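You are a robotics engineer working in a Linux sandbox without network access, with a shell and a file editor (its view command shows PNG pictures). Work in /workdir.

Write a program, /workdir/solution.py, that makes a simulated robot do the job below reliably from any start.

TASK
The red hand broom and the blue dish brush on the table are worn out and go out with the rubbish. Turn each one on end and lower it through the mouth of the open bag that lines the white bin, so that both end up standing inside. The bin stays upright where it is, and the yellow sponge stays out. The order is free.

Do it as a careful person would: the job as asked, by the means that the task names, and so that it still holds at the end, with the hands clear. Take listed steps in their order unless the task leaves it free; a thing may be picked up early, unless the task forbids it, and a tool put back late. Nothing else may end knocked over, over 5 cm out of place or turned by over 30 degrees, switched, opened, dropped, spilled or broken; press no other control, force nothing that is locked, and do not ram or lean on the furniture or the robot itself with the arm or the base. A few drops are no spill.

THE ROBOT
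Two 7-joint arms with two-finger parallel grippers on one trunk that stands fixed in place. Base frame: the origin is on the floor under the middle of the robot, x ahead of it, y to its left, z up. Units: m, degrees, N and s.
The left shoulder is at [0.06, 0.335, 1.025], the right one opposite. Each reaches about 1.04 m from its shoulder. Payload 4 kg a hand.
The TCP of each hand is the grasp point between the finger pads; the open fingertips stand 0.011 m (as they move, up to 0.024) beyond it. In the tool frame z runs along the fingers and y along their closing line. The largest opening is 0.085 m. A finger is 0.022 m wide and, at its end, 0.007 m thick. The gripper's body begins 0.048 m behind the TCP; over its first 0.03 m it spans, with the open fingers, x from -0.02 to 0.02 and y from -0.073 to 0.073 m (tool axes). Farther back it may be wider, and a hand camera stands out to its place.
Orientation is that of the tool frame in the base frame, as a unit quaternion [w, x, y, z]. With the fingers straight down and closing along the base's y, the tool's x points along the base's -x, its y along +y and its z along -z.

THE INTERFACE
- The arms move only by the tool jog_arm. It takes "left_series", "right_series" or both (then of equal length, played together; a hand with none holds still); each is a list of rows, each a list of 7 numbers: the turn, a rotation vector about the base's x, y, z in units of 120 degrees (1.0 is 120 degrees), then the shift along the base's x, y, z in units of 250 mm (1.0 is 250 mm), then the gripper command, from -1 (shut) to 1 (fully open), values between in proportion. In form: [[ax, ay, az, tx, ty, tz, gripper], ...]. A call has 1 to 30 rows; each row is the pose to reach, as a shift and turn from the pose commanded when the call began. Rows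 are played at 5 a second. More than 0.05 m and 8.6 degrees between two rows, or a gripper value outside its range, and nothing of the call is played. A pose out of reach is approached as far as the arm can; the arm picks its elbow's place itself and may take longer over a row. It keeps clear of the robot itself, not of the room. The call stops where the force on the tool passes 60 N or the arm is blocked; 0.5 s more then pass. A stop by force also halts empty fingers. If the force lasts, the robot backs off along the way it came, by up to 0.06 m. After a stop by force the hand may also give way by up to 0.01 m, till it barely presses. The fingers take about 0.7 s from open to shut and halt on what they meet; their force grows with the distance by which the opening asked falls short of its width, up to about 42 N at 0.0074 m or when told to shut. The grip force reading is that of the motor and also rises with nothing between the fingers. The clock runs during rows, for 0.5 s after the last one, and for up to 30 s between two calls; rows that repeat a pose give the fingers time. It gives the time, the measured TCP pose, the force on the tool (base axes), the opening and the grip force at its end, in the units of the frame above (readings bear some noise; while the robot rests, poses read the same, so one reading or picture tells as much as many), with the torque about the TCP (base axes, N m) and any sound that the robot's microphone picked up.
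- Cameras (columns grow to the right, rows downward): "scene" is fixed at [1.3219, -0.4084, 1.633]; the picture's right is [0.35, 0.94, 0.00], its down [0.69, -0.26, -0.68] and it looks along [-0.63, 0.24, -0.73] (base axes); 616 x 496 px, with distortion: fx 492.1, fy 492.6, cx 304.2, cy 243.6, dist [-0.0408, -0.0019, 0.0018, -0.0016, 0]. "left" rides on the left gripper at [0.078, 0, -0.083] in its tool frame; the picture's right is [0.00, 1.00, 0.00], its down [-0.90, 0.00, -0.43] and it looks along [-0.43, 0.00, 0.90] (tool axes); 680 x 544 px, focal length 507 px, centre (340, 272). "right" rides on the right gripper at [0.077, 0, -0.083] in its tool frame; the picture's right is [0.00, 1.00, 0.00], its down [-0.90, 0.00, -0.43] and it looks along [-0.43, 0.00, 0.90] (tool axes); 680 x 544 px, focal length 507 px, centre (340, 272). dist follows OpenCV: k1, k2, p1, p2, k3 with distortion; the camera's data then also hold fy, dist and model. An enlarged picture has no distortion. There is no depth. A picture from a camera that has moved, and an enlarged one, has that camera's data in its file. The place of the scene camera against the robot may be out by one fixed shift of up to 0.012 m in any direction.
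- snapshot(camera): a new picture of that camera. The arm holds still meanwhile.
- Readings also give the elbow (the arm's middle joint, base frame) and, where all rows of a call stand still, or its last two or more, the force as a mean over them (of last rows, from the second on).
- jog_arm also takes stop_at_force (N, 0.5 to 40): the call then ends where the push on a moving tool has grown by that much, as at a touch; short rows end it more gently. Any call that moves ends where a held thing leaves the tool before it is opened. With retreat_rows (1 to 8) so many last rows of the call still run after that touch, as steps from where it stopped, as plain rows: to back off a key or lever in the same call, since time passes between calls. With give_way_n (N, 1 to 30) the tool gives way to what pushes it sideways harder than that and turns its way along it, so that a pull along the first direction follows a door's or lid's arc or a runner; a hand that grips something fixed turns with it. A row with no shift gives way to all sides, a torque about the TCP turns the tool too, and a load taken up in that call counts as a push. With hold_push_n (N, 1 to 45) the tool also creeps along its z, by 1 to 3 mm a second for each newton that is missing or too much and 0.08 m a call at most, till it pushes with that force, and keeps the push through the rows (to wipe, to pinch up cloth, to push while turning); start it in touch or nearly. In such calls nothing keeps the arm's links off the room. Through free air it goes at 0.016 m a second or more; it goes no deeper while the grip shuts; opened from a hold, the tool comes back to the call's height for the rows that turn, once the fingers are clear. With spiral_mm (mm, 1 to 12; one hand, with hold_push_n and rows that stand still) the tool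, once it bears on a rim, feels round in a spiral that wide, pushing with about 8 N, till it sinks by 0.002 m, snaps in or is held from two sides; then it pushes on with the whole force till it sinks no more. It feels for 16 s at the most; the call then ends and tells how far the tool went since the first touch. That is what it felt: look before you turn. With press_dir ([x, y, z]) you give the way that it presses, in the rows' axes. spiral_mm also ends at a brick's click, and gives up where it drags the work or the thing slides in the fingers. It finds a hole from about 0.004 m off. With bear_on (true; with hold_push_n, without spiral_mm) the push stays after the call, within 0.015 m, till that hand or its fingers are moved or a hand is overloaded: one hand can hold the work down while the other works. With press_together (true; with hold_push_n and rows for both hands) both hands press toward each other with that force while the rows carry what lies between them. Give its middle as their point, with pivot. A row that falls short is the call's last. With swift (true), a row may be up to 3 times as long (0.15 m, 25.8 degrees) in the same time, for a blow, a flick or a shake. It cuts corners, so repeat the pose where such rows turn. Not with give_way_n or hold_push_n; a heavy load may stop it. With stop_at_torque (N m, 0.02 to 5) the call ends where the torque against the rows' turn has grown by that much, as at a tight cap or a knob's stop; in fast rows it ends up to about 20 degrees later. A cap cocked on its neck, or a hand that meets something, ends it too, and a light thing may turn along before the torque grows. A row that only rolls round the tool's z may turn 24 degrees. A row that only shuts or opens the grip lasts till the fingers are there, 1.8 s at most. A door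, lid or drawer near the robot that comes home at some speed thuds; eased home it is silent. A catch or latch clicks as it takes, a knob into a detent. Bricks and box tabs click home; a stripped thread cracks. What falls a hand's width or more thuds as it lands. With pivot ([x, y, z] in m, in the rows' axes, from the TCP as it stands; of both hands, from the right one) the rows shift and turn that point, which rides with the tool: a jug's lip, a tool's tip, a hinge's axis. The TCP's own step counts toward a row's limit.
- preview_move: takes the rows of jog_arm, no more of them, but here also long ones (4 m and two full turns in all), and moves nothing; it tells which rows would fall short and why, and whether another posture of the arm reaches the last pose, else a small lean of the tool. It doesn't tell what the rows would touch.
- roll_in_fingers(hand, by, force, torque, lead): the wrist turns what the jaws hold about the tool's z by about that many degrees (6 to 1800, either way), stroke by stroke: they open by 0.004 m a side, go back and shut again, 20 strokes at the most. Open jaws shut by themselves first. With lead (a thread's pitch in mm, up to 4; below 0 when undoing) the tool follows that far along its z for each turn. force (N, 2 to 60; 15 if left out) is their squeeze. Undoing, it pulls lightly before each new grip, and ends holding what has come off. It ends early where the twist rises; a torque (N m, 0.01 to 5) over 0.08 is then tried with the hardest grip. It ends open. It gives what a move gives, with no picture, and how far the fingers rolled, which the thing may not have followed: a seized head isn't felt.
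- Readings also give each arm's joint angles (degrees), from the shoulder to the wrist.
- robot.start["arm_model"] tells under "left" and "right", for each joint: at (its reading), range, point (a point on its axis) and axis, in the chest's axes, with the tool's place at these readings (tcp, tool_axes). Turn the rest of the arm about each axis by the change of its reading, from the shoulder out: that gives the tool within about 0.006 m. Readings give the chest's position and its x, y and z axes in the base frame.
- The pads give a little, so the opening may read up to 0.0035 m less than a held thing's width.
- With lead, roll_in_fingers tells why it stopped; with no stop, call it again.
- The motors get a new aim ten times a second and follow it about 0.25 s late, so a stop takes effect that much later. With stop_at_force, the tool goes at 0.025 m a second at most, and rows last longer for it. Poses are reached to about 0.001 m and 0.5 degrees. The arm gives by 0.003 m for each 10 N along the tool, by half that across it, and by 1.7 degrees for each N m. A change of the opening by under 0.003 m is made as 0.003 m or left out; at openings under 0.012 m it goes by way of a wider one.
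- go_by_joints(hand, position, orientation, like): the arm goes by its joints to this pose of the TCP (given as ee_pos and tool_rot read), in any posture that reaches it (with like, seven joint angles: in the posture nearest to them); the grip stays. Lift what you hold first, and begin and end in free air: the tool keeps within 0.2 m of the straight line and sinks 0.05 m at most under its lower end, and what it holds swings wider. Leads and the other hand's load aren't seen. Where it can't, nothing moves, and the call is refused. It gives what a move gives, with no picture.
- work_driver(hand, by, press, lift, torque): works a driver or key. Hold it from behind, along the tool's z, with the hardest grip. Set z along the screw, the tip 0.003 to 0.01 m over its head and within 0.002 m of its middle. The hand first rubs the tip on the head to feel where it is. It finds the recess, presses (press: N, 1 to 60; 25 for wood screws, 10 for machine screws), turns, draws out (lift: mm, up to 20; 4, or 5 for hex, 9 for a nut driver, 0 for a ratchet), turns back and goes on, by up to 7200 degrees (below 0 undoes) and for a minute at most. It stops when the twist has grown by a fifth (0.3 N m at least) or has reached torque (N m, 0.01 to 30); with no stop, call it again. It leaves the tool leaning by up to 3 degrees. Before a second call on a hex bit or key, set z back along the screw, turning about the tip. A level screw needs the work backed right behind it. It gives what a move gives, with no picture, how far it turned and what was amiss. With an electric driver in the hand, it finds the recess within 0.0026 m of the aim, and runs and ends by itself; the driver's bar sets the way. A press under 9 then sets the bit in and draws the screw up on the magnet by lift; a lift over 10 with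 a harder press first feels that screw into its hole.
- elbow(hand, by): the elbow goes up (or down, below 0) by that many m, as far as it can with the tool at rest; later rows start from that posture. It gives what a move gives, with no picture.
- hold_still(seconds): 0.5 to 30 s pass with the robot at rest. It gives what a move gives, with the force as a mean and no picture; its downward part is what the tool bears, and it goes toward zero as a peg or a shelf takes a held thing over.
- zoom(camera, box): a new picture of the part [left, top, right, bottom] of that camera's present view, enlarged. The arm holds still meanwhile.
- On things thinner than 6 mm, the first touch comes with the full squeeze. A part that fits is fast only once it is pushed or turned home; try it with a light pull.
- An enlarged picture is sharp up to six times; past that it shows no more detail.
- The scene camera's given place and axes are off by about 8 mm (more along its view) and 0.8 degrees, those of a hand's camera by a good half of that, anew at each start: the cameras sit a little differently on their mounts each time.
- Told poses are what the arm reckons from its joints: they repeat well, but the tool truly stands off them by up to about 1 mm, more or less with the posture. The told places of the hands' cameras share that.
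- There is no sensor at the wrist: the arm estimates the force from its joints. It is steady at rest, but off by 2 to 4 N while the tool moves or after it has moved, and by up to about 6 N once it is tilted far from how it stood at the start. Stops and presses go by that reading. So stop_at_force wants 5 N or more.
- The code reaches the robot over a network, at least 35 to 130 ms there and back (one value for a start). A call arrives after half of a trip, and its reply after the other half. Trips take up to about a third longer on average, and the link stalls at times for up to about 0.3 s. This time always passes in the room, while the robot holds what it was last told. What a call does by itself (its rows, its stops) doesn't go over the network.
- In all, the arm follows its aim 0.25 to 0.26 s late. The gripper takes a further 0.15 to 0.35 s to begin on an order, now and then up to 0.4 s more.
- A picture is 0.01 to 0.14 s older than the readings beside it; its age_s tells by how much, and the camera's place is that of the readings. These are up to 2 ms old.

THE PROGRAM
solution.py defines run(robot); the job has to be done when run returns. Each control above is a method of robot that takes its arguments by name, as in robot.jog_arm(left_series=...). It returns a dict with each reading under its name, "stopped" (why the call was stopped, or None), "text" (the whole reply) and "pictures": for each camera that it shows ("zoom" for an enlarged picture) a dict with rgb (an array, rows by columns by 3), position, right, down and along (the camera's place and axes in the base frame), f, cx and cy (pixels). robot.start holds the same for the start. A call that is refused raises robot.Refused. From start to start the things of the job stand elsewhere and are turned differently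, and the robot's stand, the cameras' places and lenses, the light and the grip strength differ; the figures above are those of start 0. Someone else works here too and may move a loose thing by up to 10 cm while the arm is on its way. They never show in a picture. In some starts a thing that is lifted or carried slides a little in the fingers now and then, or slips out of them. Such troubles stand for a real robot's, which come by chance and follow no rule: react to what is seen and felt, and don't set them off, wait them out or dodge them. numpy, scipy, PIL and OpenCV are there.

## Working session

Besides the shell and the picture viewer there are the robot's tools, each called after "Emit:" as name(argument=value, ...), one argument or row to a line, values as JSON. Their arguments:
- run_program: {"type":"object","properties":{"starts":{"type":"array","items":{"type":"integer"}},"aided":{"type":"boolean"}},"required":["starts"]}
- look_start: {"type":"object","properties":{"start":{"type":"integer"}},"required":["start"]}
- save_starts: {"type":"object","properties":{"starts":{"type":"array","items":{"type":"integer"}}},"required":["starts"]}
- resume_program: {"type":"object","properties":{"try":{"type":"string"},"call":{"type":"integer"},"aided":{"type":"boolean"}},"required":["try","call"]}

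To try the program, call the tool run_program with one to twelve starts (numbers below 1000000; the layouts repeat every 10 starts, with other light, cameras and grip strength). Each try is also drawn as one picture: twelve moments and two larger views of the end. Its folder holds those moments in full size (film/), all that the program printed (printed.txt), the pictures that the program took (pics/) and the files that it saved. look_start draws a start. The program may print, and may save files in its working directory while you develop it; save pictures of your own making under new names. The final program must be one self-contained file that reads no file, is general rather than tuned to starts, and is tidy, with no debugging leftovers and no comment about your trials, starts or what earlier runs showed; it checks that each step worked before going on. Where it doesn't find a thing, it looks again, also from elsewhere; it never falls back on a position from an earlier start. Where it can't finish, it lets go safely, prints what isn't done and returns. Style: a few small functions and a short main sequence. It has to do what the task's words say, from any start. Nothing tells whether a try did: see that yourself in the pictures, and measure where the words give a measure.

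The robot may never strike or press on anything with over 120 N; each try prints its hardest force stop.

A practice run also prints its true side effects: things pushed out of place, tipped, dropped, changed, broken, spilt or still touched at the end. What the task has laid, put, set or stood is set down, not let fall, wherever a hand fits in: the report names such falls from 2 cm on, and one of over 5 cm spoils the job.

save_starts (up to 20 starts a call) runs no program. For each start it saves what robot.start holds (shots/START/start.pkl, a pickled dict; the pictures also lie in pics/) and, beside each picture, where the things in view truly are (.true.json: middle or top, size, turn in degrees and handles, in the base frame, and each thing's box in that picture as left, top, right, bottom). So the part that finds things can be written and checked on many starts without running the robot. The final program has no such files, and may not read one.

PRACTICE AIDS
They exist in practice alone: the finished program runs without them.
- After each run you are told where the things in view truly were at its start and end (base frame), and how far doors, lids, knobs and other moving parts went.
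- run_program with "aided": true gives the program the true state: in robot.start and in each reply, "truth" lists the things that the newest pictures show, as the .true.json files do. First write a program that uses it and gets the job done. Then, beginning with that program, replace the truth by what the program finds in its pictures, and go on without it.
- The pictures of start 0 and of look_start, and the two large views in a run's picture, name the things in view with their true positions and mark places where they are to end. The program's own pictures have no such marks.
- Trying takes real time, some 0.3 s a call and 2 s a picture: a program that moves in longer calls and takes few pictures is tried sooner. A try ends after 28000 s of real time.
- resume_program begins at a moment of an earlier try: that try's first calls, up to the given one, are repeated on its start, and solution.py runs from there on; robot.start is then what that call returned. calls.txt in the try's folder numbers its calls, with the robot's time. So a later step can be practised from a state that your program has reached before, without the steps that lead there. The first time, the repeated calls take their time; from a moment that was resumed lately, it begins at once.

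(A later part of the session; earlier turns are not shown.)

View /workdir/runs/002_start3/pics/000_scene.png

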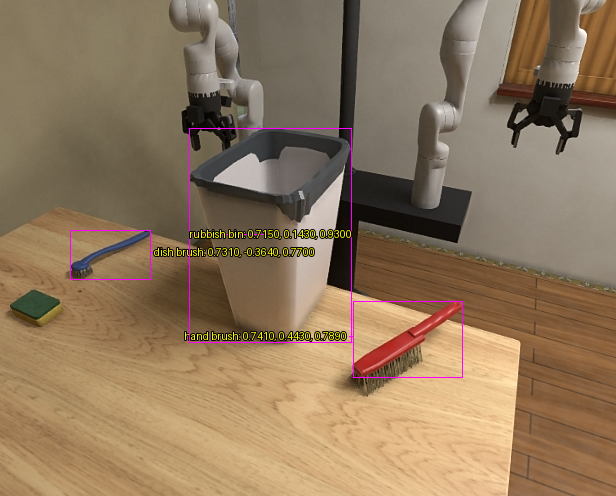

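```bash
mkdir -p /workdir/dev && cd /workdir/dev && cat > base.py <<'E'
import numpy as np, cv2, pickle
from scipy.spatial.transform import Rotation as Rot, Slerp
np.set_printoptions(precision=4, suppress=True, linewidth=160)
def unit(v): v=np.asarray(v,float); return v/np.linalg.norm(v)
def q2R(q): return Rot.from_quat([q[1],q[2],q[3],q[0]]).as_matrix()
def R2q(R): x,y,z,w=Rot.from_matrix(R).as_quat(); return [float(w),float(x),float(y),float(z)]
def frame(z,x):
    z=unit(z); x=unit(np.asarray(x,float)-np.dot(x,z)*z); return np.column_stack([x,np.cross(z,x),z])
class Bot:
    def __init__(s,robot): s.r=robot; s.st=dict(robot.start); s.grip={'left':1.,'right':1.}; s.pics=[]
    def upd(s,rep):
        s.st.update({k:v for k,v in rep.items()}); return rep
    def pose(s,h): return np.array(s.st[h+'_ee_pos']),q2R(s.st[h+'_tool_rot'])
    def rows(s,h,way,step=0.04,ang=8.0):
        p0,R0=s.pose(h); out=[]; p,R=p0,R0
        for p1,R1 in way:
            p1=np.array(p1,float); rv=Rot.from_matrix(R1@R.T).as_rotvec()
            n=max(1,int(np.ceil(max(np.linalg.norm(p1-p)/step,np.degrees(np.linalg.norm(rv))/ang))))
            for i in range(1,n+1): out.append((p+(p1-p)*i/n,Rot.from_rotvec(rv*i/n).as_matrix()@R))
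            p,R=p1,R1
        return out
    def enc(s,h,poses):
        p0,R0=s.pose(h)
        return [[*map(float,np.degrees(Rot.from_matrix(R@R0.T).as_rotvec())/120),*map(float,(p-p0)/0.25),float(s.grip[h])] for p,R in poses]
    def move(s,h,way,step=0.04,ang=8.0,**kw):
        poses=s.rows(h,way,step,ang)
        for i in range(0,len(poses),18):
            rep=s.upd(s.r.jog_arm(**{h+'_series':s.enc(h,poses[i:i+18])},**kw))
            if rep['stopped']: print('stopped',rep['stopped']); break
        p,R=s.pose(h); print(h,'at',p,'err',np.linalg.norm(p-way[-1][0]).round(4),np.degrees(Rot.from_matrix(R@way[-1][1].T).magnitude()).round(1),s.st[h+'_joint angles'],'F',s.st[h+'_wrist_force'],'T',s.st[h+'_torque'],'w',s.st[h+'_grip_width'])
        return rep
    def fingers(s,h,g):
        s.grip[h]=g; rep=s.upd(s.r.jog_arm(**{h+'_series':[[0,0,0,0,0,0,g]]*3})); print('grip',s.st[h+'_grip_width'],s.st[h+'_gripper_force']); return rep
    def snap(s,c):
        rep=s.upd(s.r.snapshot(camera=c)); return rep['pictures'][c]
def truth(rep): 
    t=rep['truth']; t=t['things'] if isinstance(t,dict) else t
    return {x['name']:x for x in t}
E
cat > e1.py <<'E'
def run(robot):
    b=Bot(robot); print(robot.start['truth'])
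    T=truth(robot.start)
    Rd=frame([0,0,-1],[-1,0,0])
    p,R=b.pose('left')
    rep=robot.preview_move(left_series=b.enc('left',b.rows('left',[([0.6,0.45,1.0],Rd)])))
    print({k:v for k,v in rep.items() if k!='pictures'})
    rep=robot.preview_move(left_series=b.enc('left',[(np.array([0.95,0.45,1.0]),Rd)]))
    print({k:v for k,v in rep.items() if k!='pictures'})
    rep=b.move('left',[([0.62,0.45,1.0],Rd)]); print(rep['text']); print(rep.keys(), rep.get('pictures',{}).keys())
    b.snap('left')
    b.move('left',[([0.68,0.45,0.92],Rd)]); b.snap('left')
    b.move('left',[([0.58,0.45,1.25],frame([0.4,0,-1],[-1,0,0]))])
    b.move('left',[([0.70,0.16,1.22],frame([0.4,0,-1],[-1,0,0]))]); b.snap('left')
    b.move('left',[([0.72,0.14,1.20],frame([0.4,0,-1],[-1,0,0]))]); b.snap('left')
    b.move('right',[([0.62,-0.36,0.95],Rd)]); b.snap('right')
    b.move('right',[([0.68,-0.36,0.87],Rd)]); b.snap('right')
    # hands look at each other
    b.move('left',[([0.5,0.2,1.25],Rd),([0.38,0.2,1.10],Rd)])
    b.move('right',[([0.5,-0.36,1.1],Rd),([0.45,-0.12,1.12],frame([0,1,0.3],[0,0,1]))]); b.snap('right')
    b.move('left',[([0.38,0.2,1.10],frame([0,0,-1],[0,-1,0]))]); b.snap('right')
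    b.fingers('left',-0.4); b.snap('right');b.snap('left')
    b.move('left',[([0.38,0.2,1.10],frame([0,0,-1],[-1,0,0]))]); b.snap('right')
    b.snap('scene')
E
cat base.py e1.py > ../solution.py
```

```text
(no output)
```

Emit:
run_program(
  starts=[3],
  aided=true,
)

```text
start 3: the program ran to its end; ended at 30 s after 27 calls; force stops 0; side effects: none; picture: runs/003_start3/film.png
truly, at the start (base frame, m): hand brush middle [0.741, 0.443, 0.789], turned -30.0 degrees; dish brush middle [0.731, -0.364, 0.77], turned -5.0 degrees; rubbish bin middle [0.715, 0.143, 0.93], turned -180.0 degrees
truly, at the end (base frame, m): hand brush middle [0.741, 0.443, 0.789], turned -30.0 degrees; dish brush middle [0.731, -0.364, 0.77], turned -5.0 degrees; rubbish bin middle [0.715, 0.143, 0.93], turned -180.0 degrees
left_gripper_force: 0.1
left_joint angles: [-13.8, 38.8, -3.4, 59.3, 2.2, 82.2, -169.1]
left_elbow: [0.315, 0.398, 1.3529]
right_ee_pos: [0.5207, -0.1563, 1.0127]
right_tool_rot: [0.001, 0.0, 1.0, 0.0]
right_wrist_force: [0.1, 0.0, 0.4]
right_torque: [0.06, 0.09, 0.04]
right_grip_width: 0.0851
right_gripper_force: 0.1
right_joint angles: [-1.0, 31.1, -36.8, 77.1, 18.5, 77.6, 144.3]
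right_elbow: [0.2738, -0.3399, 1.387]
left joints allow a turn about the tool's z of: [360.0, -10.0]
chest position: [0.0001, -0.0, 1.0248]
chest axes: [[1.0, -0.0001, 0.0], [0.0001, 1.0, 0.0], [0.0, 0.0, 1.0]]
dict_keys(['stopped', 'text', 'time_s', 'left_ee_pos', 'left_tool_rot', 'left_wrist_force', 'left_torque', 'left_grip_width', 'left_gripper_force', 'left_joint angles', 'left_elbow', 'right_ee_pos', 'right_tool_rot', 'right_wrist_force', 'right_torque', 'right_grip_width', 'right_gripper_force', 'right_joint angles', 'right_elbow', "left joints allow a turn about the tool's z of", 'chest position', 'chest axes', 'truth', 'pictures']) dict_keys([])
left at [0.6791 0.4501 0.9193] err 0.0011 0.2 [-12.6, 50.4, -3.8, 51.5, 3.0, 78.3, -170.4] F [-1.2, -0.2, 0.2] T [0.09, -0.25, -0.06] w 0.0851
left at [0.58   0.4494 1.2504] err 0.0007 0.3 [-19.3, 17.8, -4.8, 51.4, -3.9, 89.5, -165.6] F [-0.7, 0.1, -0.3] T [0.06, -0.25, -0.1] w 0.0851
left at [0.686  0.1947 1.223 ] err 0.0375 0.4 [32.0, 48.8, 107.8, 28.0, -84.1, 111.6, -175.4] F [1.1, 0.2, 0.9] T [-0.1, 0.25, 0.06] w 0.0851
left at [0.6874 0.1919 1.2212] err 0.0649 0.3 [31.9, 48.9, 107.4, 27.5, -84.1, 111.5, -175.9] F [1.0, -0.4, 0.6] T [0.07, 0.23, 0.12] w 0.0851
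right at [ 0.6197 -0.3591  0.9501] err 0.001 0.1 [-19.8, 42.6, -33.8, 68.5, 22.9, 75.2, 167.4] F [-0.2, -0.2, -1.0] T [0.32, -0.05, -0.1] w 0.0851
right at [ 0.6806 -0.3612  0.87  ] err 0.0013 0.2 [-15.7, 54.8, -31.1, 58.5, 26.1, 72.9, 168.2] F [1.0, 0.8, 1.3] T [-0.01, 0.3, -0.03] w 0.0851
left at [0.5735 0.197  1.2373] err 0.2373 9.4 [38.0, 36.8, 78.9, 33.9, -48.5, 117.5, -175.3] F [1.9, -1.1, 1.0] T [0.11, 0.28, 0.16] w 0.0851
right at [ 0.4494 -0.1208  1.1202] err 0.001 0.3 [-41.9, 54.9, -44.0, 114.9, -72.2, 78.3, 153.0] F [-1.5, 0.7, 2.0] T [-0.11, 0.13, -0.17] w 0.0851
left at [0.5564 0.1986 1.2241] err 0.2157 83.2 [46.1, 39.1, 94.5, 43.9, -53.5, 117.3, -175.2] F [-0.2, -0.7, 1.3] T [0.1, 0.08, 0.05] w 0.0851
grip 0.026 0.0
left at [0.3787 0.1999 1.0993] err 0.0015 0.3 [84.5, 38.7, 113.9, 93.8, -35.8, 101.4, -153.2] F [0.8, -1.1, 1.8] T [0.4, 0.05, 0.26] w 0.026
```

```bash
cd /workdir; ls runs/003_start3 runs/003_start3/pics; head -c 3500 runs/003_start3/printed.txt; cat runs/003_start3/calls.txt | cut -c1-150
```

```text
runs/003_start3:
calls.txt
film
film.png
pics
printed.txt
solution.py

runs/003_start3/pics:
000_left.json
000_left.png
000_right.json
000_right.png
000_scene.json
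000_scene.png
004_left.json
004_left.png
006_left.json
006_left.png
010_left.json
010_left.png
012_left.json
012_left.png
015_right.json
015_right.png
017_right.json
017_right.png
022_right.json
022_right.png
024_right.json
024_right.png
027_right.json
027_right.png
028_left.json
028_left.png
030_right.json
030_right.png
031_scene.json
031_scene.png
[{'name': 'hand brush', 'centre': [0.741, 0.443, 0.789], 'size': [0.284, 0.036, 0.078], 'yaw': -30.0, 'tilt': 0, 'foot_top_z': [0.75, 0.828], 'handles': [[0.667, 0.486, 0.813]]}, {'name': 'dish brush', 'centre': [0.731, -0.364, 0.77], 'size': [0.25, 0.05, 0.039], 'yaw': -5.0, 'tilt': 0, 'foot_top_z': [0.75, 0.789], 'handles': [[0.666, -0.359, 0.763]]}, {'name': 'rubbish bin', 'centre': [0.715, 0.143, 0.93], 'size': [0.27, 0.2, 0.36], 'yaw': -180.0, 'tilt': 0, 'foot_top_z': [0.75, 1.11]}]
{'stopped': None, 'text': 'every row is in reach', 'every row is in reach': '', 'truth': [{'name': 'hand brush', 'centre': [0.741, 0.443, 0.789], 'size': [0.284, 0.036, 0.078], 'yaw': -30.0, 'tilt': 0, 'foot_top_z': [0.75, 0.828], 'handles': [[0.667, 0.486, 0.813]]}, {'name': 'dish brush', 'centre': [0.731, -0.364, 0.77], 'size': [0.25, 0.05, 0.039], 'yaw': -5.0, 'tilt': 0, 'foot_top_z': [0.75, 0.789], 'handles': [[0.666, -0.359, 0.763]]}, {'name': 'rubbish bin', 'centre': [0.715, 0.143, 0.93], 'size': [0.27, 0.2, 0.36], 'yaw': -180.0, 'tilt': 0, 'foot_top_z': [0.75, 1.11]}]}
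{'stopped': None, 'text': 'left hand would fall short: row 1 (row 1: joint 4 at its end (1 is at the shoulder); short by 0.251 m and 0.0 degrees; no clear posture reaches the last pose from here)', 'left hand would fall short': 'row 1 (row 1: joint 4 at its end (1 is at the shoulder); short by 0.251 m and 0.0 degrees; no clear posture reaches the last pose from here)', 'truth': [{'name': 'hand brush', 'centre': [0.741, 0.443, 0.789], 'size': [0.284, 0.036, 0.078], 'yaw': -30.0, 'tilt': 0, 'foot_top_z': [0.75, 0.828], 'handles': [[0.667, 0.486, 0.813]]}, {'name': 'dish brush', 'centre': [0.731, -0.364, 0.77], 'size': [0.25, 0.05, 0.039], 'yaw': -5.0, 'tilt': 0, 'foot_top_z': [0.75, 0.789], 'handles': [[0.666, -0.359, 0.763]]}, {'name': 'rubbish bin', 'centre': [0.715, 0.143, 0.93], 'size': [0.27, 0.2, 0.36], 'yaw': -180.0, 'tilt': 0, 'foot_top_z': [0.75, 1.11]}]}
left at [0.6206 0.45   0.9997] err 0.0007 0.2 [-13.8, 38.8, -3.4, 59.3, 2.2, 82.2, -169.1] F [0.5, 0.3, 0.8] T [-0.03, -0.13, 0.14] w 0.0851
time_s: 2.8
left_ee_pos: [0.6206, 0.45, 0.9997]
left_tool_rot: [-0.002, 0.0, 1.0, 0.0]
left_wrist_force: [0.5, 0.3, 0.8]
left_torque: [-0.03, -0.13, 0.14]
left_grip_width: 0.0851
left_gripper_force: 0.1
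left_joint angles: [-13.8, 38.8, -3.4, 59.3, 2.2, 82.2, -169.1]
left_elbow: [0.315, 0.398, 1.3529]
right_ee_pos: [0.5207, -0.1563, 1.0127]
right_tool_rot: [0.001, 0.0, 1.0, 0.0]
right_wrist_force: [0.1, 0.0, 0.4]
right_torque: [0.06, 0.09, 0.04]
right_grip_width: 0.0851
right_gripper_force: 0.1
right_joint angles: [-1.0, 31.1, -36.8, 77.1, 18.5, 77.6, 144.3]
right_elbow: [0.2738, -0.3399, 1.387]
left joints allow a turn about the tool's z of: [360.0, -10.0]
chest position: [0.0001, -0.0, 1.0248]
chest axes: [[1.0, -0.0001, 0.0], [0.0001, 1.0, 0.0], [0.0, 0.0, 1.0]]
dict_keys(['stopped', 'text', 'time_s', 'left_ee_pos', 'left_tool_rot', 'left_wrist_force', 'left_torque', 'left_grip_width', 'left_gripper_force', 'left_joint angles', 'left_elbow', 'right_ee_pos', 'right_tool_rot', 'right_wrist_force', 'right_torque', 'right_grip_width', 'right_gripper_force', 'right_joint angles', 'right_elbow', "left joints allow a turn about the tool's z of", 'chest position', 'chest axes', 'truth', 'pictures']) dict_keys([])
left at [0.6791 0.4501 0.9193] err 0.0011 0.2 [-12.6, 50.4, -3.8, 51.5, 3.0, 78.3, -170.4] F [-1.2, -0.2, 0.2] T [0.09, -0.25, -0.06] w 0.0851
left at [0.58   0.4494 1.2504] err 0.01 0.1 s preview_move
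2 0.2 s preview_move
3 2.8 s jog_arm
4 2.9 s snapshot
5 4.2 s jog_arm
6 4.3 s snapshot
7 6.8 s jog_arm
8 10.8 s jog_arm
9 10.9 s snapshot
10 11.7 s jog_arm
11 11.8 s snapshot
12 14.3 s jog_arm
13 14.4 s snapshot
14 16.4 s jog_arm
15 16.4 s snapshot
16 18.2 s jog_arm
17 22.4 s jog_arm
18 24.4 s jog_arm
19 24.5 s snapshot
20 25.6 s jog_arm
21 25.6 s snapshot
22 27.5 s jog_arm
23 27.5 s snapshot
24 27.6 s snapshot
25 29.4 s jog_arm
26 29.5 s snapshot
27 29.7 s snapshot
```

View /workdir/runs/003_start3/film.png

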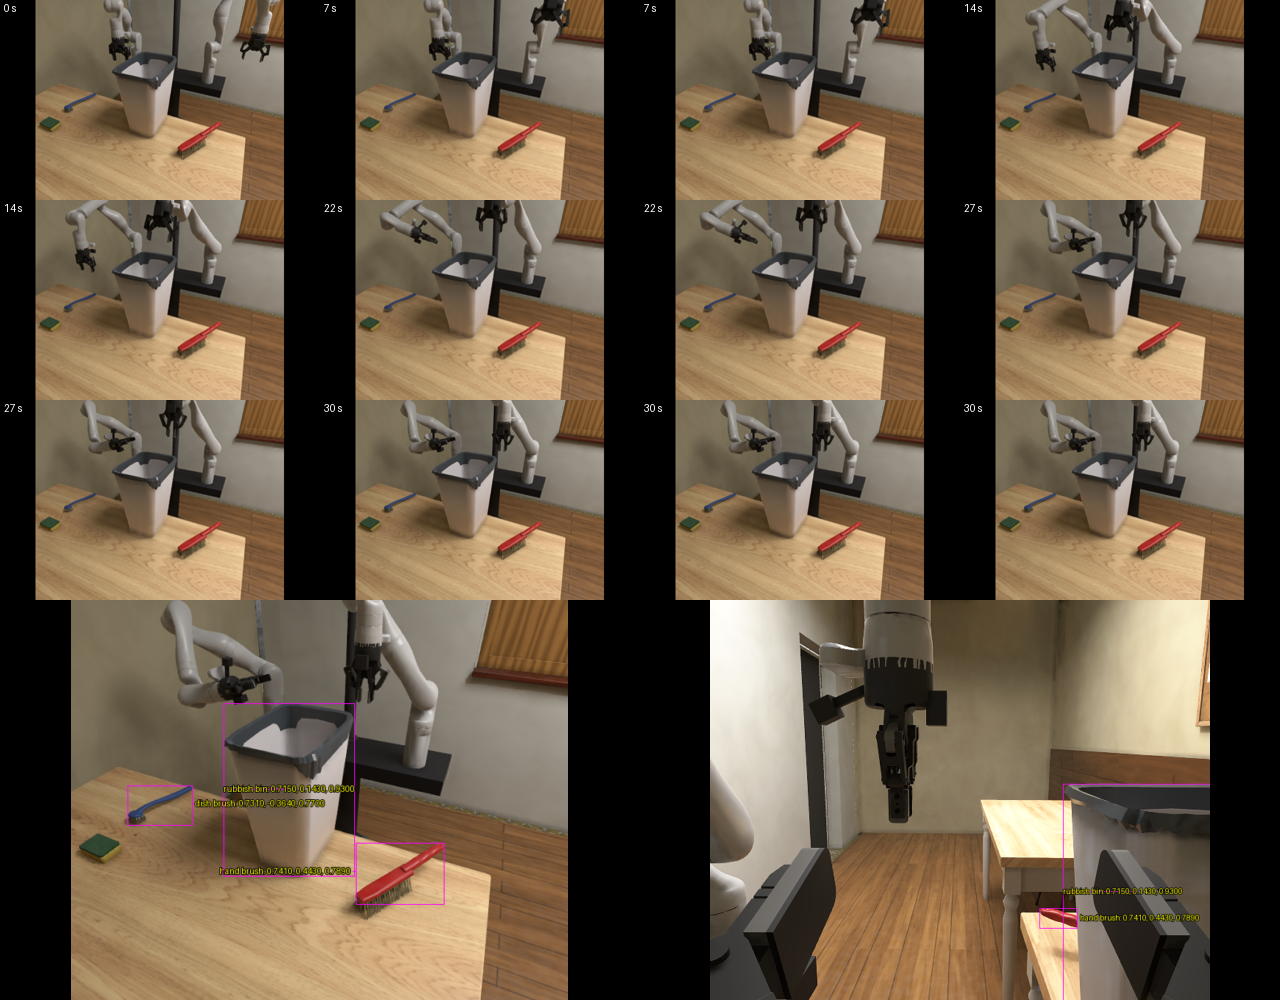

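```bash
cd /workdir; cat > dev/mont.py <<'E'
import sys
from PIL import Image
out,cols,scale=sys.argv[1],int(sys.argv[2]),float(sys.argv[3]); ims=[Image.open(f).convert('RGB') for f in sys.argv[4:]]
w=int(max(i.width for i in ims)*scale); h=int(max(i.height for i in ims)*scale)
M=Image.new('RGB',(w*cols,h*((len(ims)+cols-1)//cols)))
for j,i in enumerate(ims): M.paste(i.resize((int(i.width*scale),int(i.height*scale)),Image.LANCZOS),(w*(j%cols),h*(j//cols)))
M.save(out)
E
P=runs/003_start3/pics; python3 dev/mont.py /tmp/a.png 3 0.9 $P/004_left.png $P/006_left.png $P/012_left.png $P/015_right.png $P/017_right.png $P/030_right.png
```

```text
(no output)
```

View /tmp/a.png

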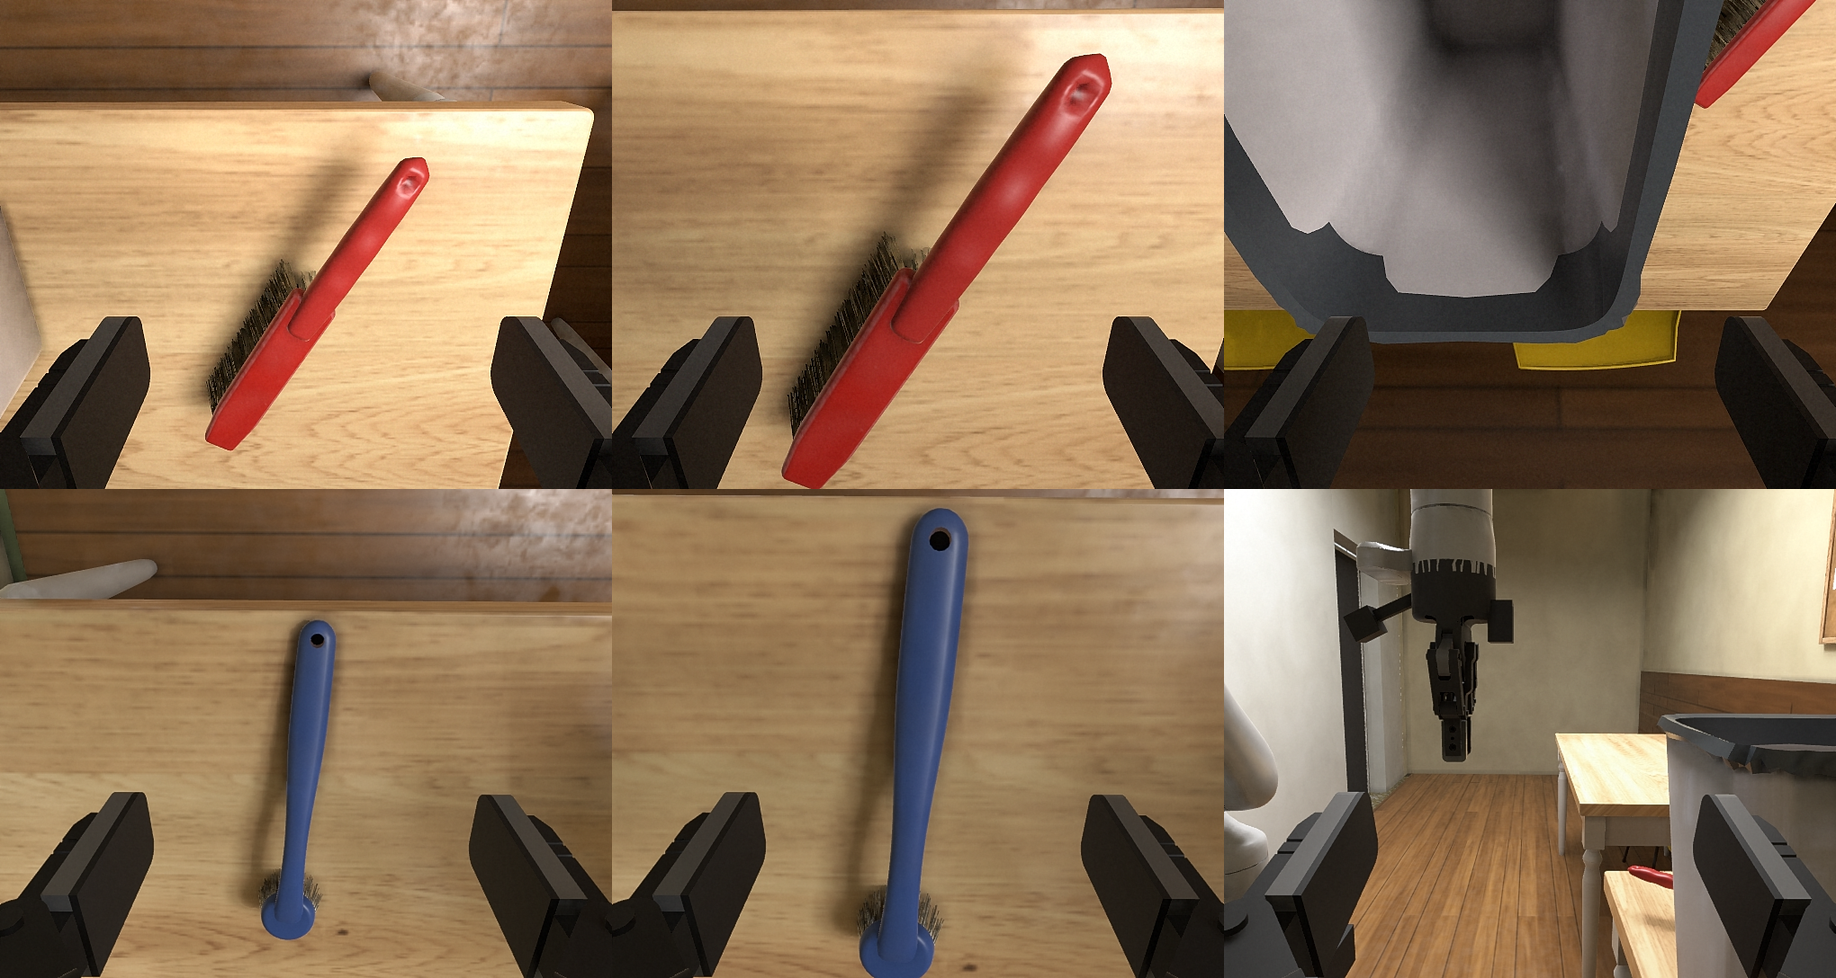

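```bash
cd /workdir; cat > dev/cam.py <<'E'
import numpy as np, json, cv2
np.set_printoptions(precision=4, suppress=True, linewidth=160)
def load(path):
    c=json.load(open(path.replace('.png','.json'))); c={k:(np.array(v) if isinstance(v,list) else v) for k,v in c.items()}
    c['rgb']=cv2.imread(path)[:,:,::-1].copy(); return c
def project(c,P):
    d=np.asarray(P,float)-c['position']; z=d@c['along']; x=d@c['right']/z; y=d@c['down']/z
    if 'dist' in c:
        k1,k2,p1,p2,k3=c['dist']; r=x*x+y*y; g=1+k1*r+k2*r*r+k3*r**3
        x,y=x*g+2*p1*x*y+p2*(r+2*x*x),y*g+p1*(r+2*y*y)+2*p2*x*y
    return np.stack([c['cx']+c['f']*x,c['cy']+c.get('fy',c['f'])*y],-1)
def ray(c,uv):
    uv=np.atleast_2d(np.asarray(uv,float)); K=np.array([[c['f'],0,c['cx']],[0,c.get('fy',c['f']),c['cy']],[0,0,1]])
    n=cv2.undistortPoints(uv[:,None],K,np.asarray(c.get('dist',np.zeros(5)),float))[:,0]
    return n[:,:1]*c['right']+n[:,1:]*c['down']+c['along']
def hit(c,uv,axis,val):
    r=ray(c,uv); return c['position']+r*((val-c['position'][axis])/r[:,axis])[:,None]
def rectify(c,o,u,v,ur,vr,res):
    a=np.arange(ur[0],ur[1],res); b=np.arange(vr[0],vr[1],res); A,B=np.meshgrid(a,b)
    P=np.array(o)+A[...,None]*np.array(u)+B[...,None]*np.array(v); uv=project(c,P).astype(np.float32)
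    return cv2.remap(c['rgb'],uv[...,0],uv[...,1],cv2.INTER_LINEAR)
def grid(im,ur,vr,res,step=0.02):
    im=im.copy()
    for x in np.arange(np.ceil(ur[0]/step),ur[1]/step)*step:
        i=int(round((x-ur[0])/res)); im[:,i:i+1]=im[:,i:i+1]//2+np.uint8([0,127,127]); cv2.putText(im,'%d'%round(x*100),(i+1,10),0,0.35,(255,255,0))
    for y in np.arange(np.ceil(vr[0]/step),vr[1]/step)*step:
        i=int(round((y-vr[0])/res)); im[i:i+1]=im[i:i+1]//2+np.uint8([0,127,127]); cv2.putText(im,'%d'%round(y*100),(0,i-1),0,0.35,(255,255,0))
    return im
def save(p,im): cv2.imwrite(p,np.ascontiguousarray(im[:,:,::-1]))
E
cd dev; cat > e2.py <<'E'
def gj(b,h,p,R,like=None):
    kw={} if like is None else {'like':like}
    try: rep=b.upd(b.r.go_by_joints(hand=h,position=list(map(float,p)),orientation=R2q(R),**kw)); print('gj',b.st[h+'_ee_pos'],b.st[h+'_joint angles'],b.st['time_s'],rep['stopped'],rep['text'][:150].replace('\n','|'))
    except b.r.Refused as e: print('refused',e)
def run(robot):
    b=Bot(robot)
    Rd=frame([0,0,-1],[-1,0,0]); Rf=frame([0,0,-1],[1,0,0])
    b.move('right',[([0.42,-0.3,1.1],Rd)])
    gj(b,'left',[0.35,0.3,1.0],Rf)
    b.move('right',[([0.35,-0.14,1.1],frame([0,1,0.47],[0,0,1]))]); b.snap('right')
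    b.move('left',[([0.35,0.3,1.0],frame([0,0,-1],[0,-1,0]))]); b.snap('right')
    b.fingers('left',-0.1); b.snap('right')
    b.fingers('left',-0.45); b.snap('right')
    b.fingers('left',1)
    # side views of the things
    b.move('left',[([0.45,0.45,1.1],Rf)])
    b.move('left',[([0.5,0.45,1.25],frame([1,0,-1],[0,0,1])),([0.66,0.2,1.25],frame([1,-0.3,-1.1],[0,0,1]))]); b.snap('left')
    b.move('left',[([0.72,0.16,1.2],frame([1,-0.3,-1.3],[0,0,1]))]); b.snap('left')
    b.move('left',[([0.55,0.45,1.25],frame([1,0,-1],[0,0,1])),([0.5,0.40,0.86],frame([1,0.3,-0.1],[0,0,1]))]); b.snap('left')
    b.move('right',[([0.45,-0.2,1.0],frame([1,0,-1],[0,0,1])),([0.66,-0.17,0.86],frame([0.5,-1,-0.25],[0,0,1]))]); b.snap('right')
    b.move('right',[([0.55,-0.3,1.1],frame([0.7,-1,0],[0,0,1]))]); b.snap('right')
    b.r.zoom(camera='scene',box=[50,200,170,300]); b.r.zoom(camera='scene',box=[330,280,490,410])
E
cat base.py e2.py > ../solution.py
```

```text
(no output)
```

Emit:
run_program(
  starts=[3],
)

```text
start 3: the program crashed; ended at 38 s after 18 calls; force stops 0; side effects: none; picture: runs/004_start3/film.png
truly, at the start (base frame, m): hand brush middle [0.741, 0.443, 0.789], turned -30.0 degrees; dish brush middle [0.731, -0.364, 0.77], turned -5.0 degrees; rubbish bin middle [0.715, 0.143, 0.93], turned -180.0 degrees
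truly, at the end (base frame, m): hand brush middle [0.741, 0.443, 0.789], turned -30.0 degrees; rubbish bin top [0.715, 0.143, 0.754], turned -180.0 degrees; dish brush middle [0.731, -0.364, 0.77], turned -5.0 degrees; rubbish bin middle [0.715, 0.143, 0.93], turned -180.0 degrees
right at [ 0.4191 -0.3004  1.0994] err 0.0012 0.3 [-28.1, 9.0, -38.4, 88.9, 5.5, 83.8, 169.4] F [0.3, 0.3, 0.2] T [0.19, 0.18, -0.01] w 0.0851
gj [0.35, 0.2995, 1.0002] [-13.0, 1.6, -19.2, 114.1, 0.7, 64.3, -6.8] 8.7 None time_s: 8.7|left_ee_pos: [0.35, 0.2995, 1.0002]|left_tool_rot: [-0.001, 1.0, 0.002, 0.002]|left_wrist_force: [1.3, -0.3, 0.7]|left_torque: [0.08, 0.02
right at [ 0.3491 -0.1402  1.0994] err 0.0011 0.5 [-43.1, 61.0, -34.9, 132.5, -68.8, 84.7, 175.7] F [-0.5, -0.6, 1.9] T [-0.15, -0.07, -0.05] w 0.0851
left at [0.3499 0.3002 1.0002] err 0.0003 0.5 [-14.2, 1.8, -20.2, 113.9, 0.6, 64.5, 84.2] F [0.5, -0.5, 0.8] T [0.16, 0.2, 0.19] w 0.0851
grip 0.038 0.0
grip 0.0232 0.2
grip 0.0851 0.1
left at [0.4505 0.45   1.1001] err 0.0005 0.5 [-19.8, 13.4, -3.1, 81.1, 0.5, 85.8, 16.5] F [-0.9, -2.2, 0.6] T [0.23, -0.41, 0.08] w 0.0851
left at [0.6596 0.2011 1.2498] err 0.0012 0.4 [-5.7, 13.3, -21.4, 70.5, 3.5, 53.3, 2.4] F [1.6, -0.8, 0.5] T [0.13, 0.19, 0.03] w 0.0851
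left at [0.7197 0.1598 1.1998] err 0.0004 0.2 [3.2, 26.0, -19.1, 58.4, 10.3, 58.2, -3.0] F [1.0, -0.3, 1.1] T [-0.01, -0.02, -0.17] w 0.0851
Traceback (most recent call last):
  File "solution.py", line 57, in run
    b.move('left',[([0.55,0.45,1.25],frame([1,0,-1],[0,0,1])),([0.5,0.40,0.86],frame([1,0.3,-0.1],[0,0,1]))]); b.snap('left')
    ~~~~~~^^^^^^^^^^^^^^^^^^^^^^^^^^^^^^^^^^^^^^^^^^^^^^^^^^^^^^^^^^^^^^^^^^^^^^^^^^^^^^^^^^^^^^^^^^^^^^^^^^^
  File "solution.py", line 28, in move
    rep=s.upd(s.r.jog_arm(**{h+'_series':s.enc(h,poses[i:i+18])},**kw))
              ~~~~~~~~~~~^^^^^^^^^^^^^^^^^^^^^^^^^^^^^^^^^^^^^^^^^^^^^
Refused: row 1 steps farther than a row can; nothing moved
```

```bash
cd /workdir; ls runs/004_start3/pics/*.png | xargs -n1 basename | tr '\n' ' '; cd dev; python3 - <<'E'
from cam import *
import glob
fs=sorted(glob.glob('../runs/004_start3/pics/*right.png'))[1:]
ims=[]
for f in fs:
    c=load(f); ur=(-0.12,0.12); vr=(-0.30,0.05); res=0.0006
    im=rectify(c,[0.35,0.3,1.0],[1,0,0],[0,0,-1],ur,vr,res)
    im=(255*(im/255.)**0.6).astype(np.uint8)
    ims.append(grid(im,ur,vr,res))
save('/tmp/a.png',np.hstack(ims))
E
cd ..; python3 dev/mont.py /tmp/b.png 2 1 $(ls runs/004_start3/pics/*left.png | tail -2)
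```

```text
000_left.png 000_right.png 000_scene.png 005_right.png 008_right.png 010_right.png 012_right.png 018_left.png 020_left.png 
```

View /tmp/a.png

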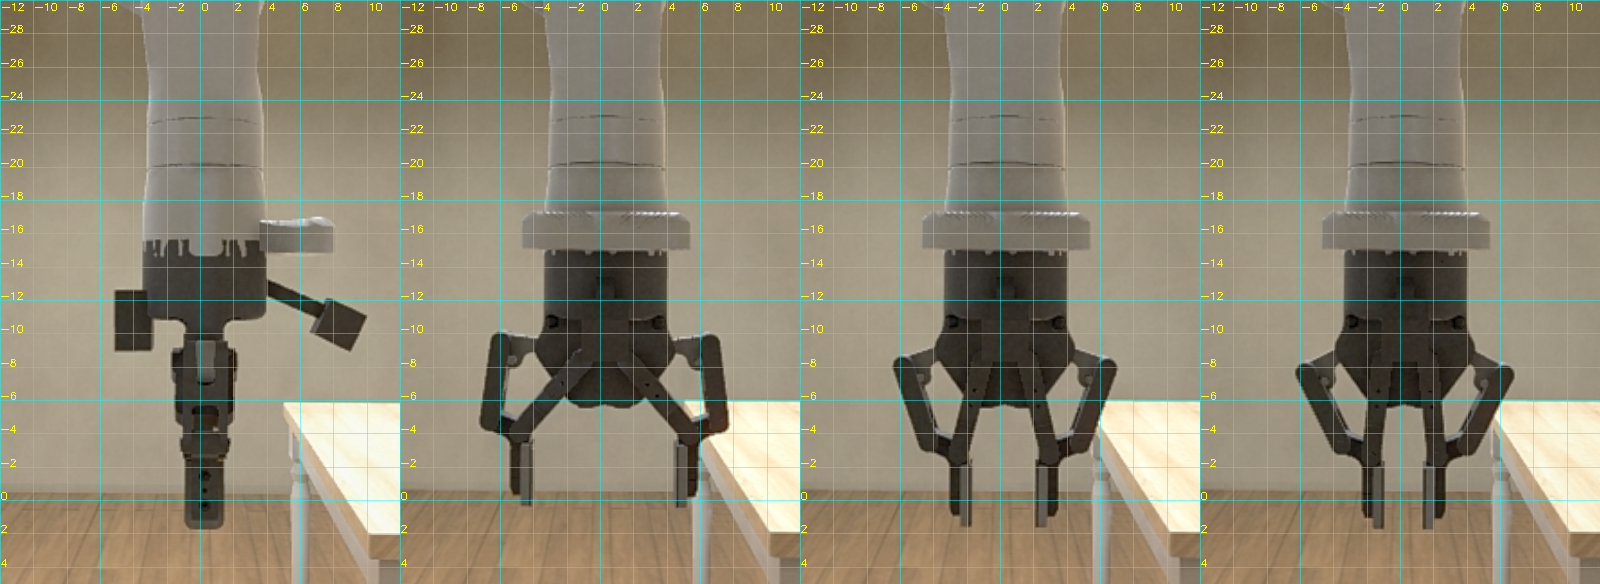

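View /tmp/b.png

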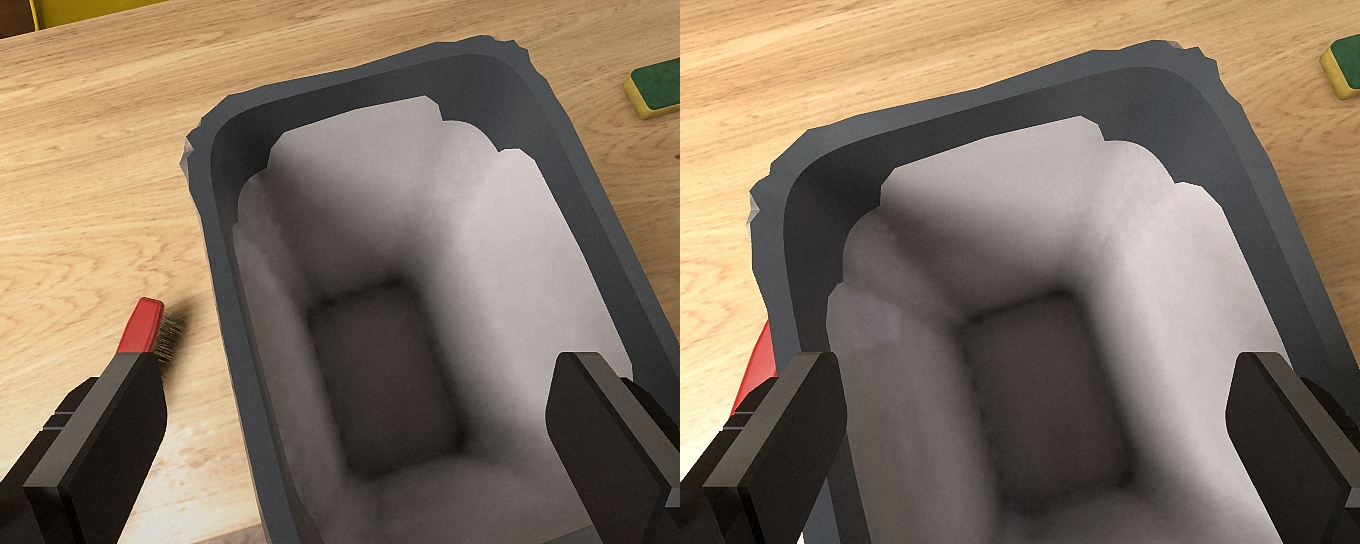

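```bash
cd /workdir/dev; python3 - <<'E'
from cam import *
c=load('../runs/004_start3/pics/018_left.png')
ims=[]
for z in (1.11,0.754):
    ur=(-0.16,0.16); vr=(-0.13,0.13); res=0.0007
    im=rectify(c,[0.715,0.143,z],[1,0,0],[0,-1,0],ur,vr,res); ims.append(grid((255*(im/255.)**0.7).astype(np.uint8),ur,vr,res))
A=np.hstack(ims)
ims=[]
for f,o,yaw in (('006_left',[0.741,0.443,0.815],-30),('015_right',[0.731,-0.364,0.766],-5)):
    c=load(f'../runs/003_start3/pics/{f}.png'); a=np.radians(yaw); u=[np.cos(a),np.sin(a),0]; v=[np.sin(a),-np.cos(a),0]
    ur=(-0.16,0.16); vr=(-0.05,0.05); res=0.0007
    ims.append(grid(rectify(c,o,u,v,ur,vr,res),ur,vr,res))
B=np.hstack(ims)
ims=[]
for f,o,yaw in (('3',[0.741,0.443,0.75],-30),('3',[0.731,-0.364,0.75],-5)):
    c=load(f'../shots/{f}/pics/000_scene.png'); a=np.radians(yaw); u=[np.cos(a),np.sin(a),0]
    ur=(-0.16,0.16); vr=(-0.1,0.02); res=0.0007
    ims.append(grid(rectify(c,o,u,[0,0,-1],ur,vr,res),ur,vr,res))
save('/tmp/a.png',np.vstack([A,B,np.hstack(ims)]))
ims=[]
for i in (0,1,4,5,6,7,10,11,13,16):
    c=load(f'../shots/{i}/pics/000_scene.png'); ur=(-1.1,0.9); vr=(0.2,1.5); res=0.0055
    im=rectify(c,[0,0,0.75],[0,1,0],[1,0,0],ur,vr,res); im=grid((255*(im/255.)**0.6).astype(np.uint8),ur,vr,res,0.2); cv2.putText(im,str(i),(330,225),0,0.6,(255,0,0),2); ims.append(im)
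save('/tmp/b.png',np.vstack([np.hstack(ims[:5]),np.hstack(ims[5:])]))
E
```

```text
(no output)
```

View /tmp/a.png

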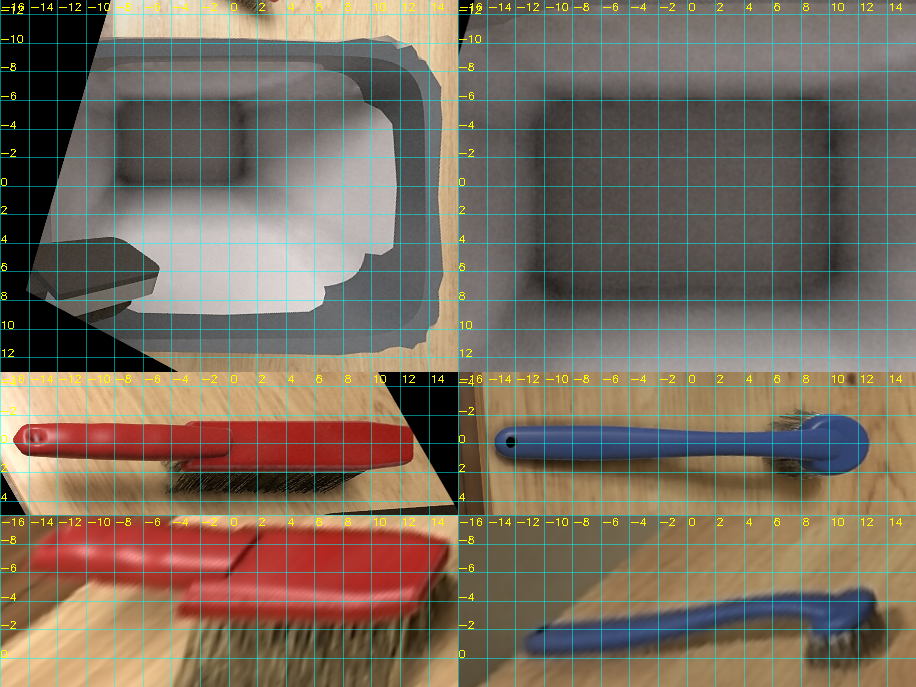

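View /tmp/b.png

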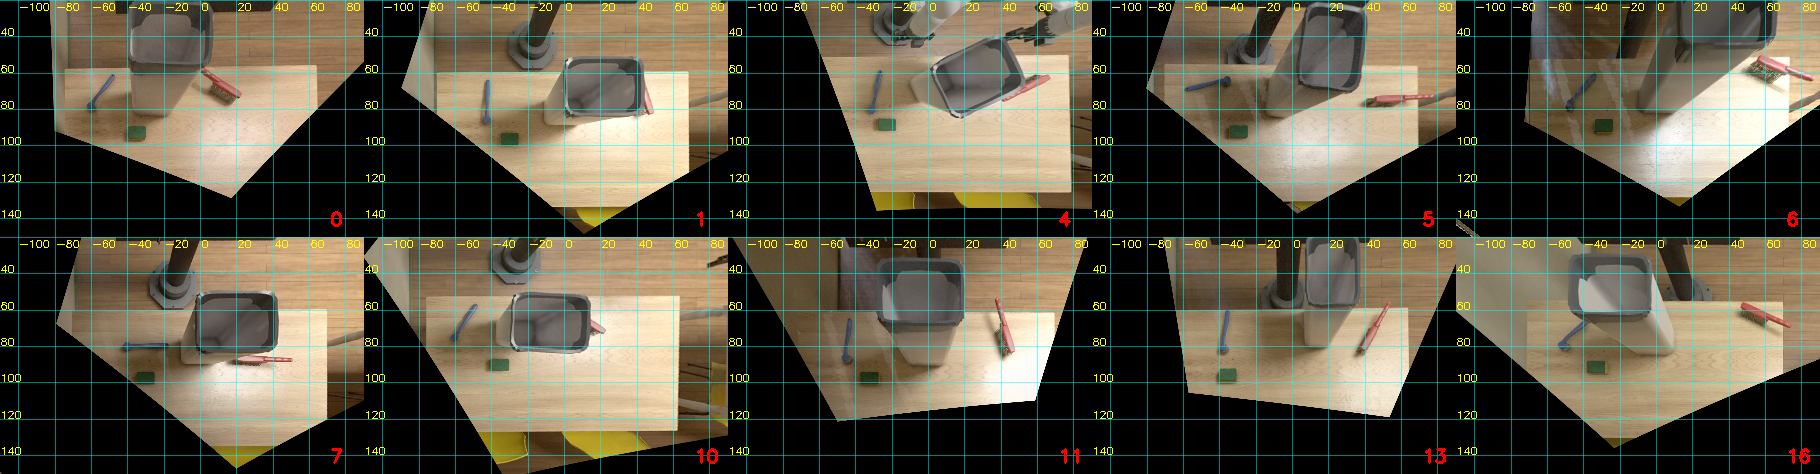

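```bash
cd /workdir/dev; cat > feas.py <<'E'
import numpy as np
from scipy.spatial.transform import Rotation as Rot
from scipy.optimize import minimize
np.set_printoptions(precision=3, suppress=True, linewidth=160)
S=[]
for sy in (-1,1):
    S+=[(0,sy*0.024,0.012,0.014),(0,sy*0.028,-0.012,0.015),(0,sy*0.038,-0.035,0.017),(0,sy*0.048,-0.056,0.018),(0,sy*0.053,-0.076,0.018),(0,sy*0.02,-0.075,0.025)]
    S+=[(0.065,sy*0.033,-0.154,0.018)]
S+=[(0.065,0,-0.154,0.018),(0.081,0,-0.1,0.021),(0.055,0,-0.115,0.01),(-0.04,0,-0.094,0.018),(-0.04,0,-0.112,0.018)]
S+=[(0,0,z,0.04) for z in np.arange(-0.125,-0.29,-0.02)]+[(0,0,-0.31,0.055)]
S=np.array(S)
def bind(P,b):
    c,s=np.cos(b[2]),np.sin(b[2]); dx=P[...,0]-b[0]; dy=P[...,1]-b[1]
    u=np.abs(c*dx+s*dy); v=np.abs(-s*dx+c*dy); t=np.clip((1.11-P[...,2])/0.356,0,1)*0.028
    qa=u-(0.131-t)+0.035; qb=v-(0.096-t)+0.035
    d=np.hypot(np.maximum(qa,0),np.maximum(qb,0))+np.minimum(np.maximum(qa,qb),0)-0.035
    return d
def clear(P,b):
    d=bind(P,b); up=P[...,2]-1.11
    return np.where(up>0,np.hypot(np.maximum(-d,0),up),-d)
def solve(b,sh,L,al,drop,lean=20,foot=0.04,reach=0.72):
    d=np.array([np.sin(al),0,np.cos(al)])
    def parts(x):
        R=Rot.from_rotvec(x[3:6]).as_matrix()@R0; p=x[:3]
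        f=p+R@d*L; W=p-0.3095*R[:,2]
        return np.r_[clear(p+S[:,:3]@R.T,b)-S[:,3]-x[6], reach-np.linalg.norm(W-sh), 0.754+drop-f[2], f[2]-0.754, foot-np.hypot(*(f[:2]-b[:2])), -(R@d)[2]-np.cos(np.radians(lean))]
    best=None
    for az in range(0,360,45):
        R0=Rot.from_euler('z',az,degrees=True).as_matrix()@np.diag([1,-1,-1])@Rot.from_euler('y',-al).as_matrix()
        r=minimize(lambda x:-x[6]*10,np.r_[b[0],b[1],0.754+L,0,0,0,0],constraints={'type':'ineq','fun':lambda x:10*parts(x)},method='SLSQP',options={'maxiter':60})
        if parts(r.x).min()>-1e-3 and (best is None or r.x[6]>best[0]):
            R=Rot.from_rotvec(r.x[3:6]).as_matrix()@R0; best=(r.x[6],r.x[:3],R)
    return best
if __name__=='__main__':
    bins=[(0.75,-0.261,88),(0.825,0,90),(0.812,0.079,-5),(0.715,0.143,180),(0.655,0,115),(0.775,0,90),(0.793,0.034,3)]
    als=[-45,-30,-15,0,15,30,45,60,75]
    print('alpha',als)
    for name,sh,L in (('dish',(0.06,-0.335,1.025),0.235),('broom',(0.06,0.335,1.025),0.265)):
      for drop in (0.0,0.018):
        for b in bins:
            o=[]
            for al in als:
                r=solve(np.array([b[0],b[1],np.radians(b[2])]),np.array(sh),L,np.radians(al),drop)
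                o.append('  --' if r is None else '%4d'%(r[0]*1000))
            print(name,drop,'%20s'%str(b),*o,flush=True)
E
time python3 feas.py
```

```text
alpha [-45, -30, -15, 0, 15, 30, 45, 60, 75]
dish 0.0   (0.75, -0.261, 88)   31   32   32   30   25   23   22   20  -12
dish 0.0       (0.825, 0, 90)   13   12    1  -19  -32  -19   -1    3  -12
dish 0.0   (0.812, 0.079, -5)   17   14    5  -22  -33  -15    2    9  -12
dish 0.0  (0.715, 0.143, 180)   31   32   29   13   -4    9   21   20  -12
dish 0.0      (0.655, 0, 115)   31   32   32   30   27   23   22   20  -12
dish 0.0       (0.775, 0, 90)   31   32   27   10   -6    7   15   20  -12
dish 0.0    (0.793, 0.034, 3)   31   32   25   10   -5    5   21   20  -12
dish 0.018   (0.75, -0.261, 88)   33   35   34   32   28   24   23   21    3
dish 0.018       (0.825, 0, 90)   18   16    4  -19  -32  -19   -1    4    2
dish 0.018   (0.812, 0.079, -5)   24   19    9  -22  -33  -15    2   14    3
dish 0.018  (0.715, 0.143, 180)   33   35   30   13   -2    9   22   21    3
dish 0.018      (0.655, 0, 115)   33   35   34   32   30   25   23   21    3
dish 0.018       (0.775, 0, 90)   33   35   28   10    0    7   15   21    3
dish 0.018    (0.793, 0.034, 3)   33   35   26   10   -4    5   21   21    3
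broom 0.0   (0.75, -0.261, 88)   -5  -11  -30   --  -79  -55  -33  -14  -19
broom 0.0       (0.825, 0, 90)   22   19    1  -27  -22  -15   -1    4    6
broom 0.0   (0.812, 0.079, -5)   33   37   36   16    9   15   24   22    7
broom 0.0  (0.715, 0.143, 180)   33   37   37   33   31   28   24   22    7
broom 0.0      (0.655, 0, 115)   33   37   37   33   31   28   24   22    7
broom 0.0       (0.775, 0, 90)   33   35   25    5    1    6   12   22    7
broom 0.0    (0.793, 0.034, 3)   33   37   36   17    9   15   24   22    7
broom 0.018   (0.75, -0.261, 88)    3   -5  -30   --  -79  -55  -33  -13  -10
broom 0.018       (0.825, 0, 90)   27   22    1  -27  -22   -6   -1    4   11
broom 0.018   (0.812, 0.079, -5)   34   40   36   16   15   18   25   24   14
broom 0.018  (0.715, 0.143, 180)   34   41   42   37   33   31   26   24   14
broom 0.018      (0.655, 0, 115)   34   41   42   37   33   31   26   24   14
broom 0.018       (0.775, 0, 90)   34   36   25    5    1   10   12   23   14
broom 0.018    (0.793, 0.034, 3)   34   40   37   17   14   19   25   24   14
real	0m32.320s
user	0m31.648s
sys	0m0.183s
```

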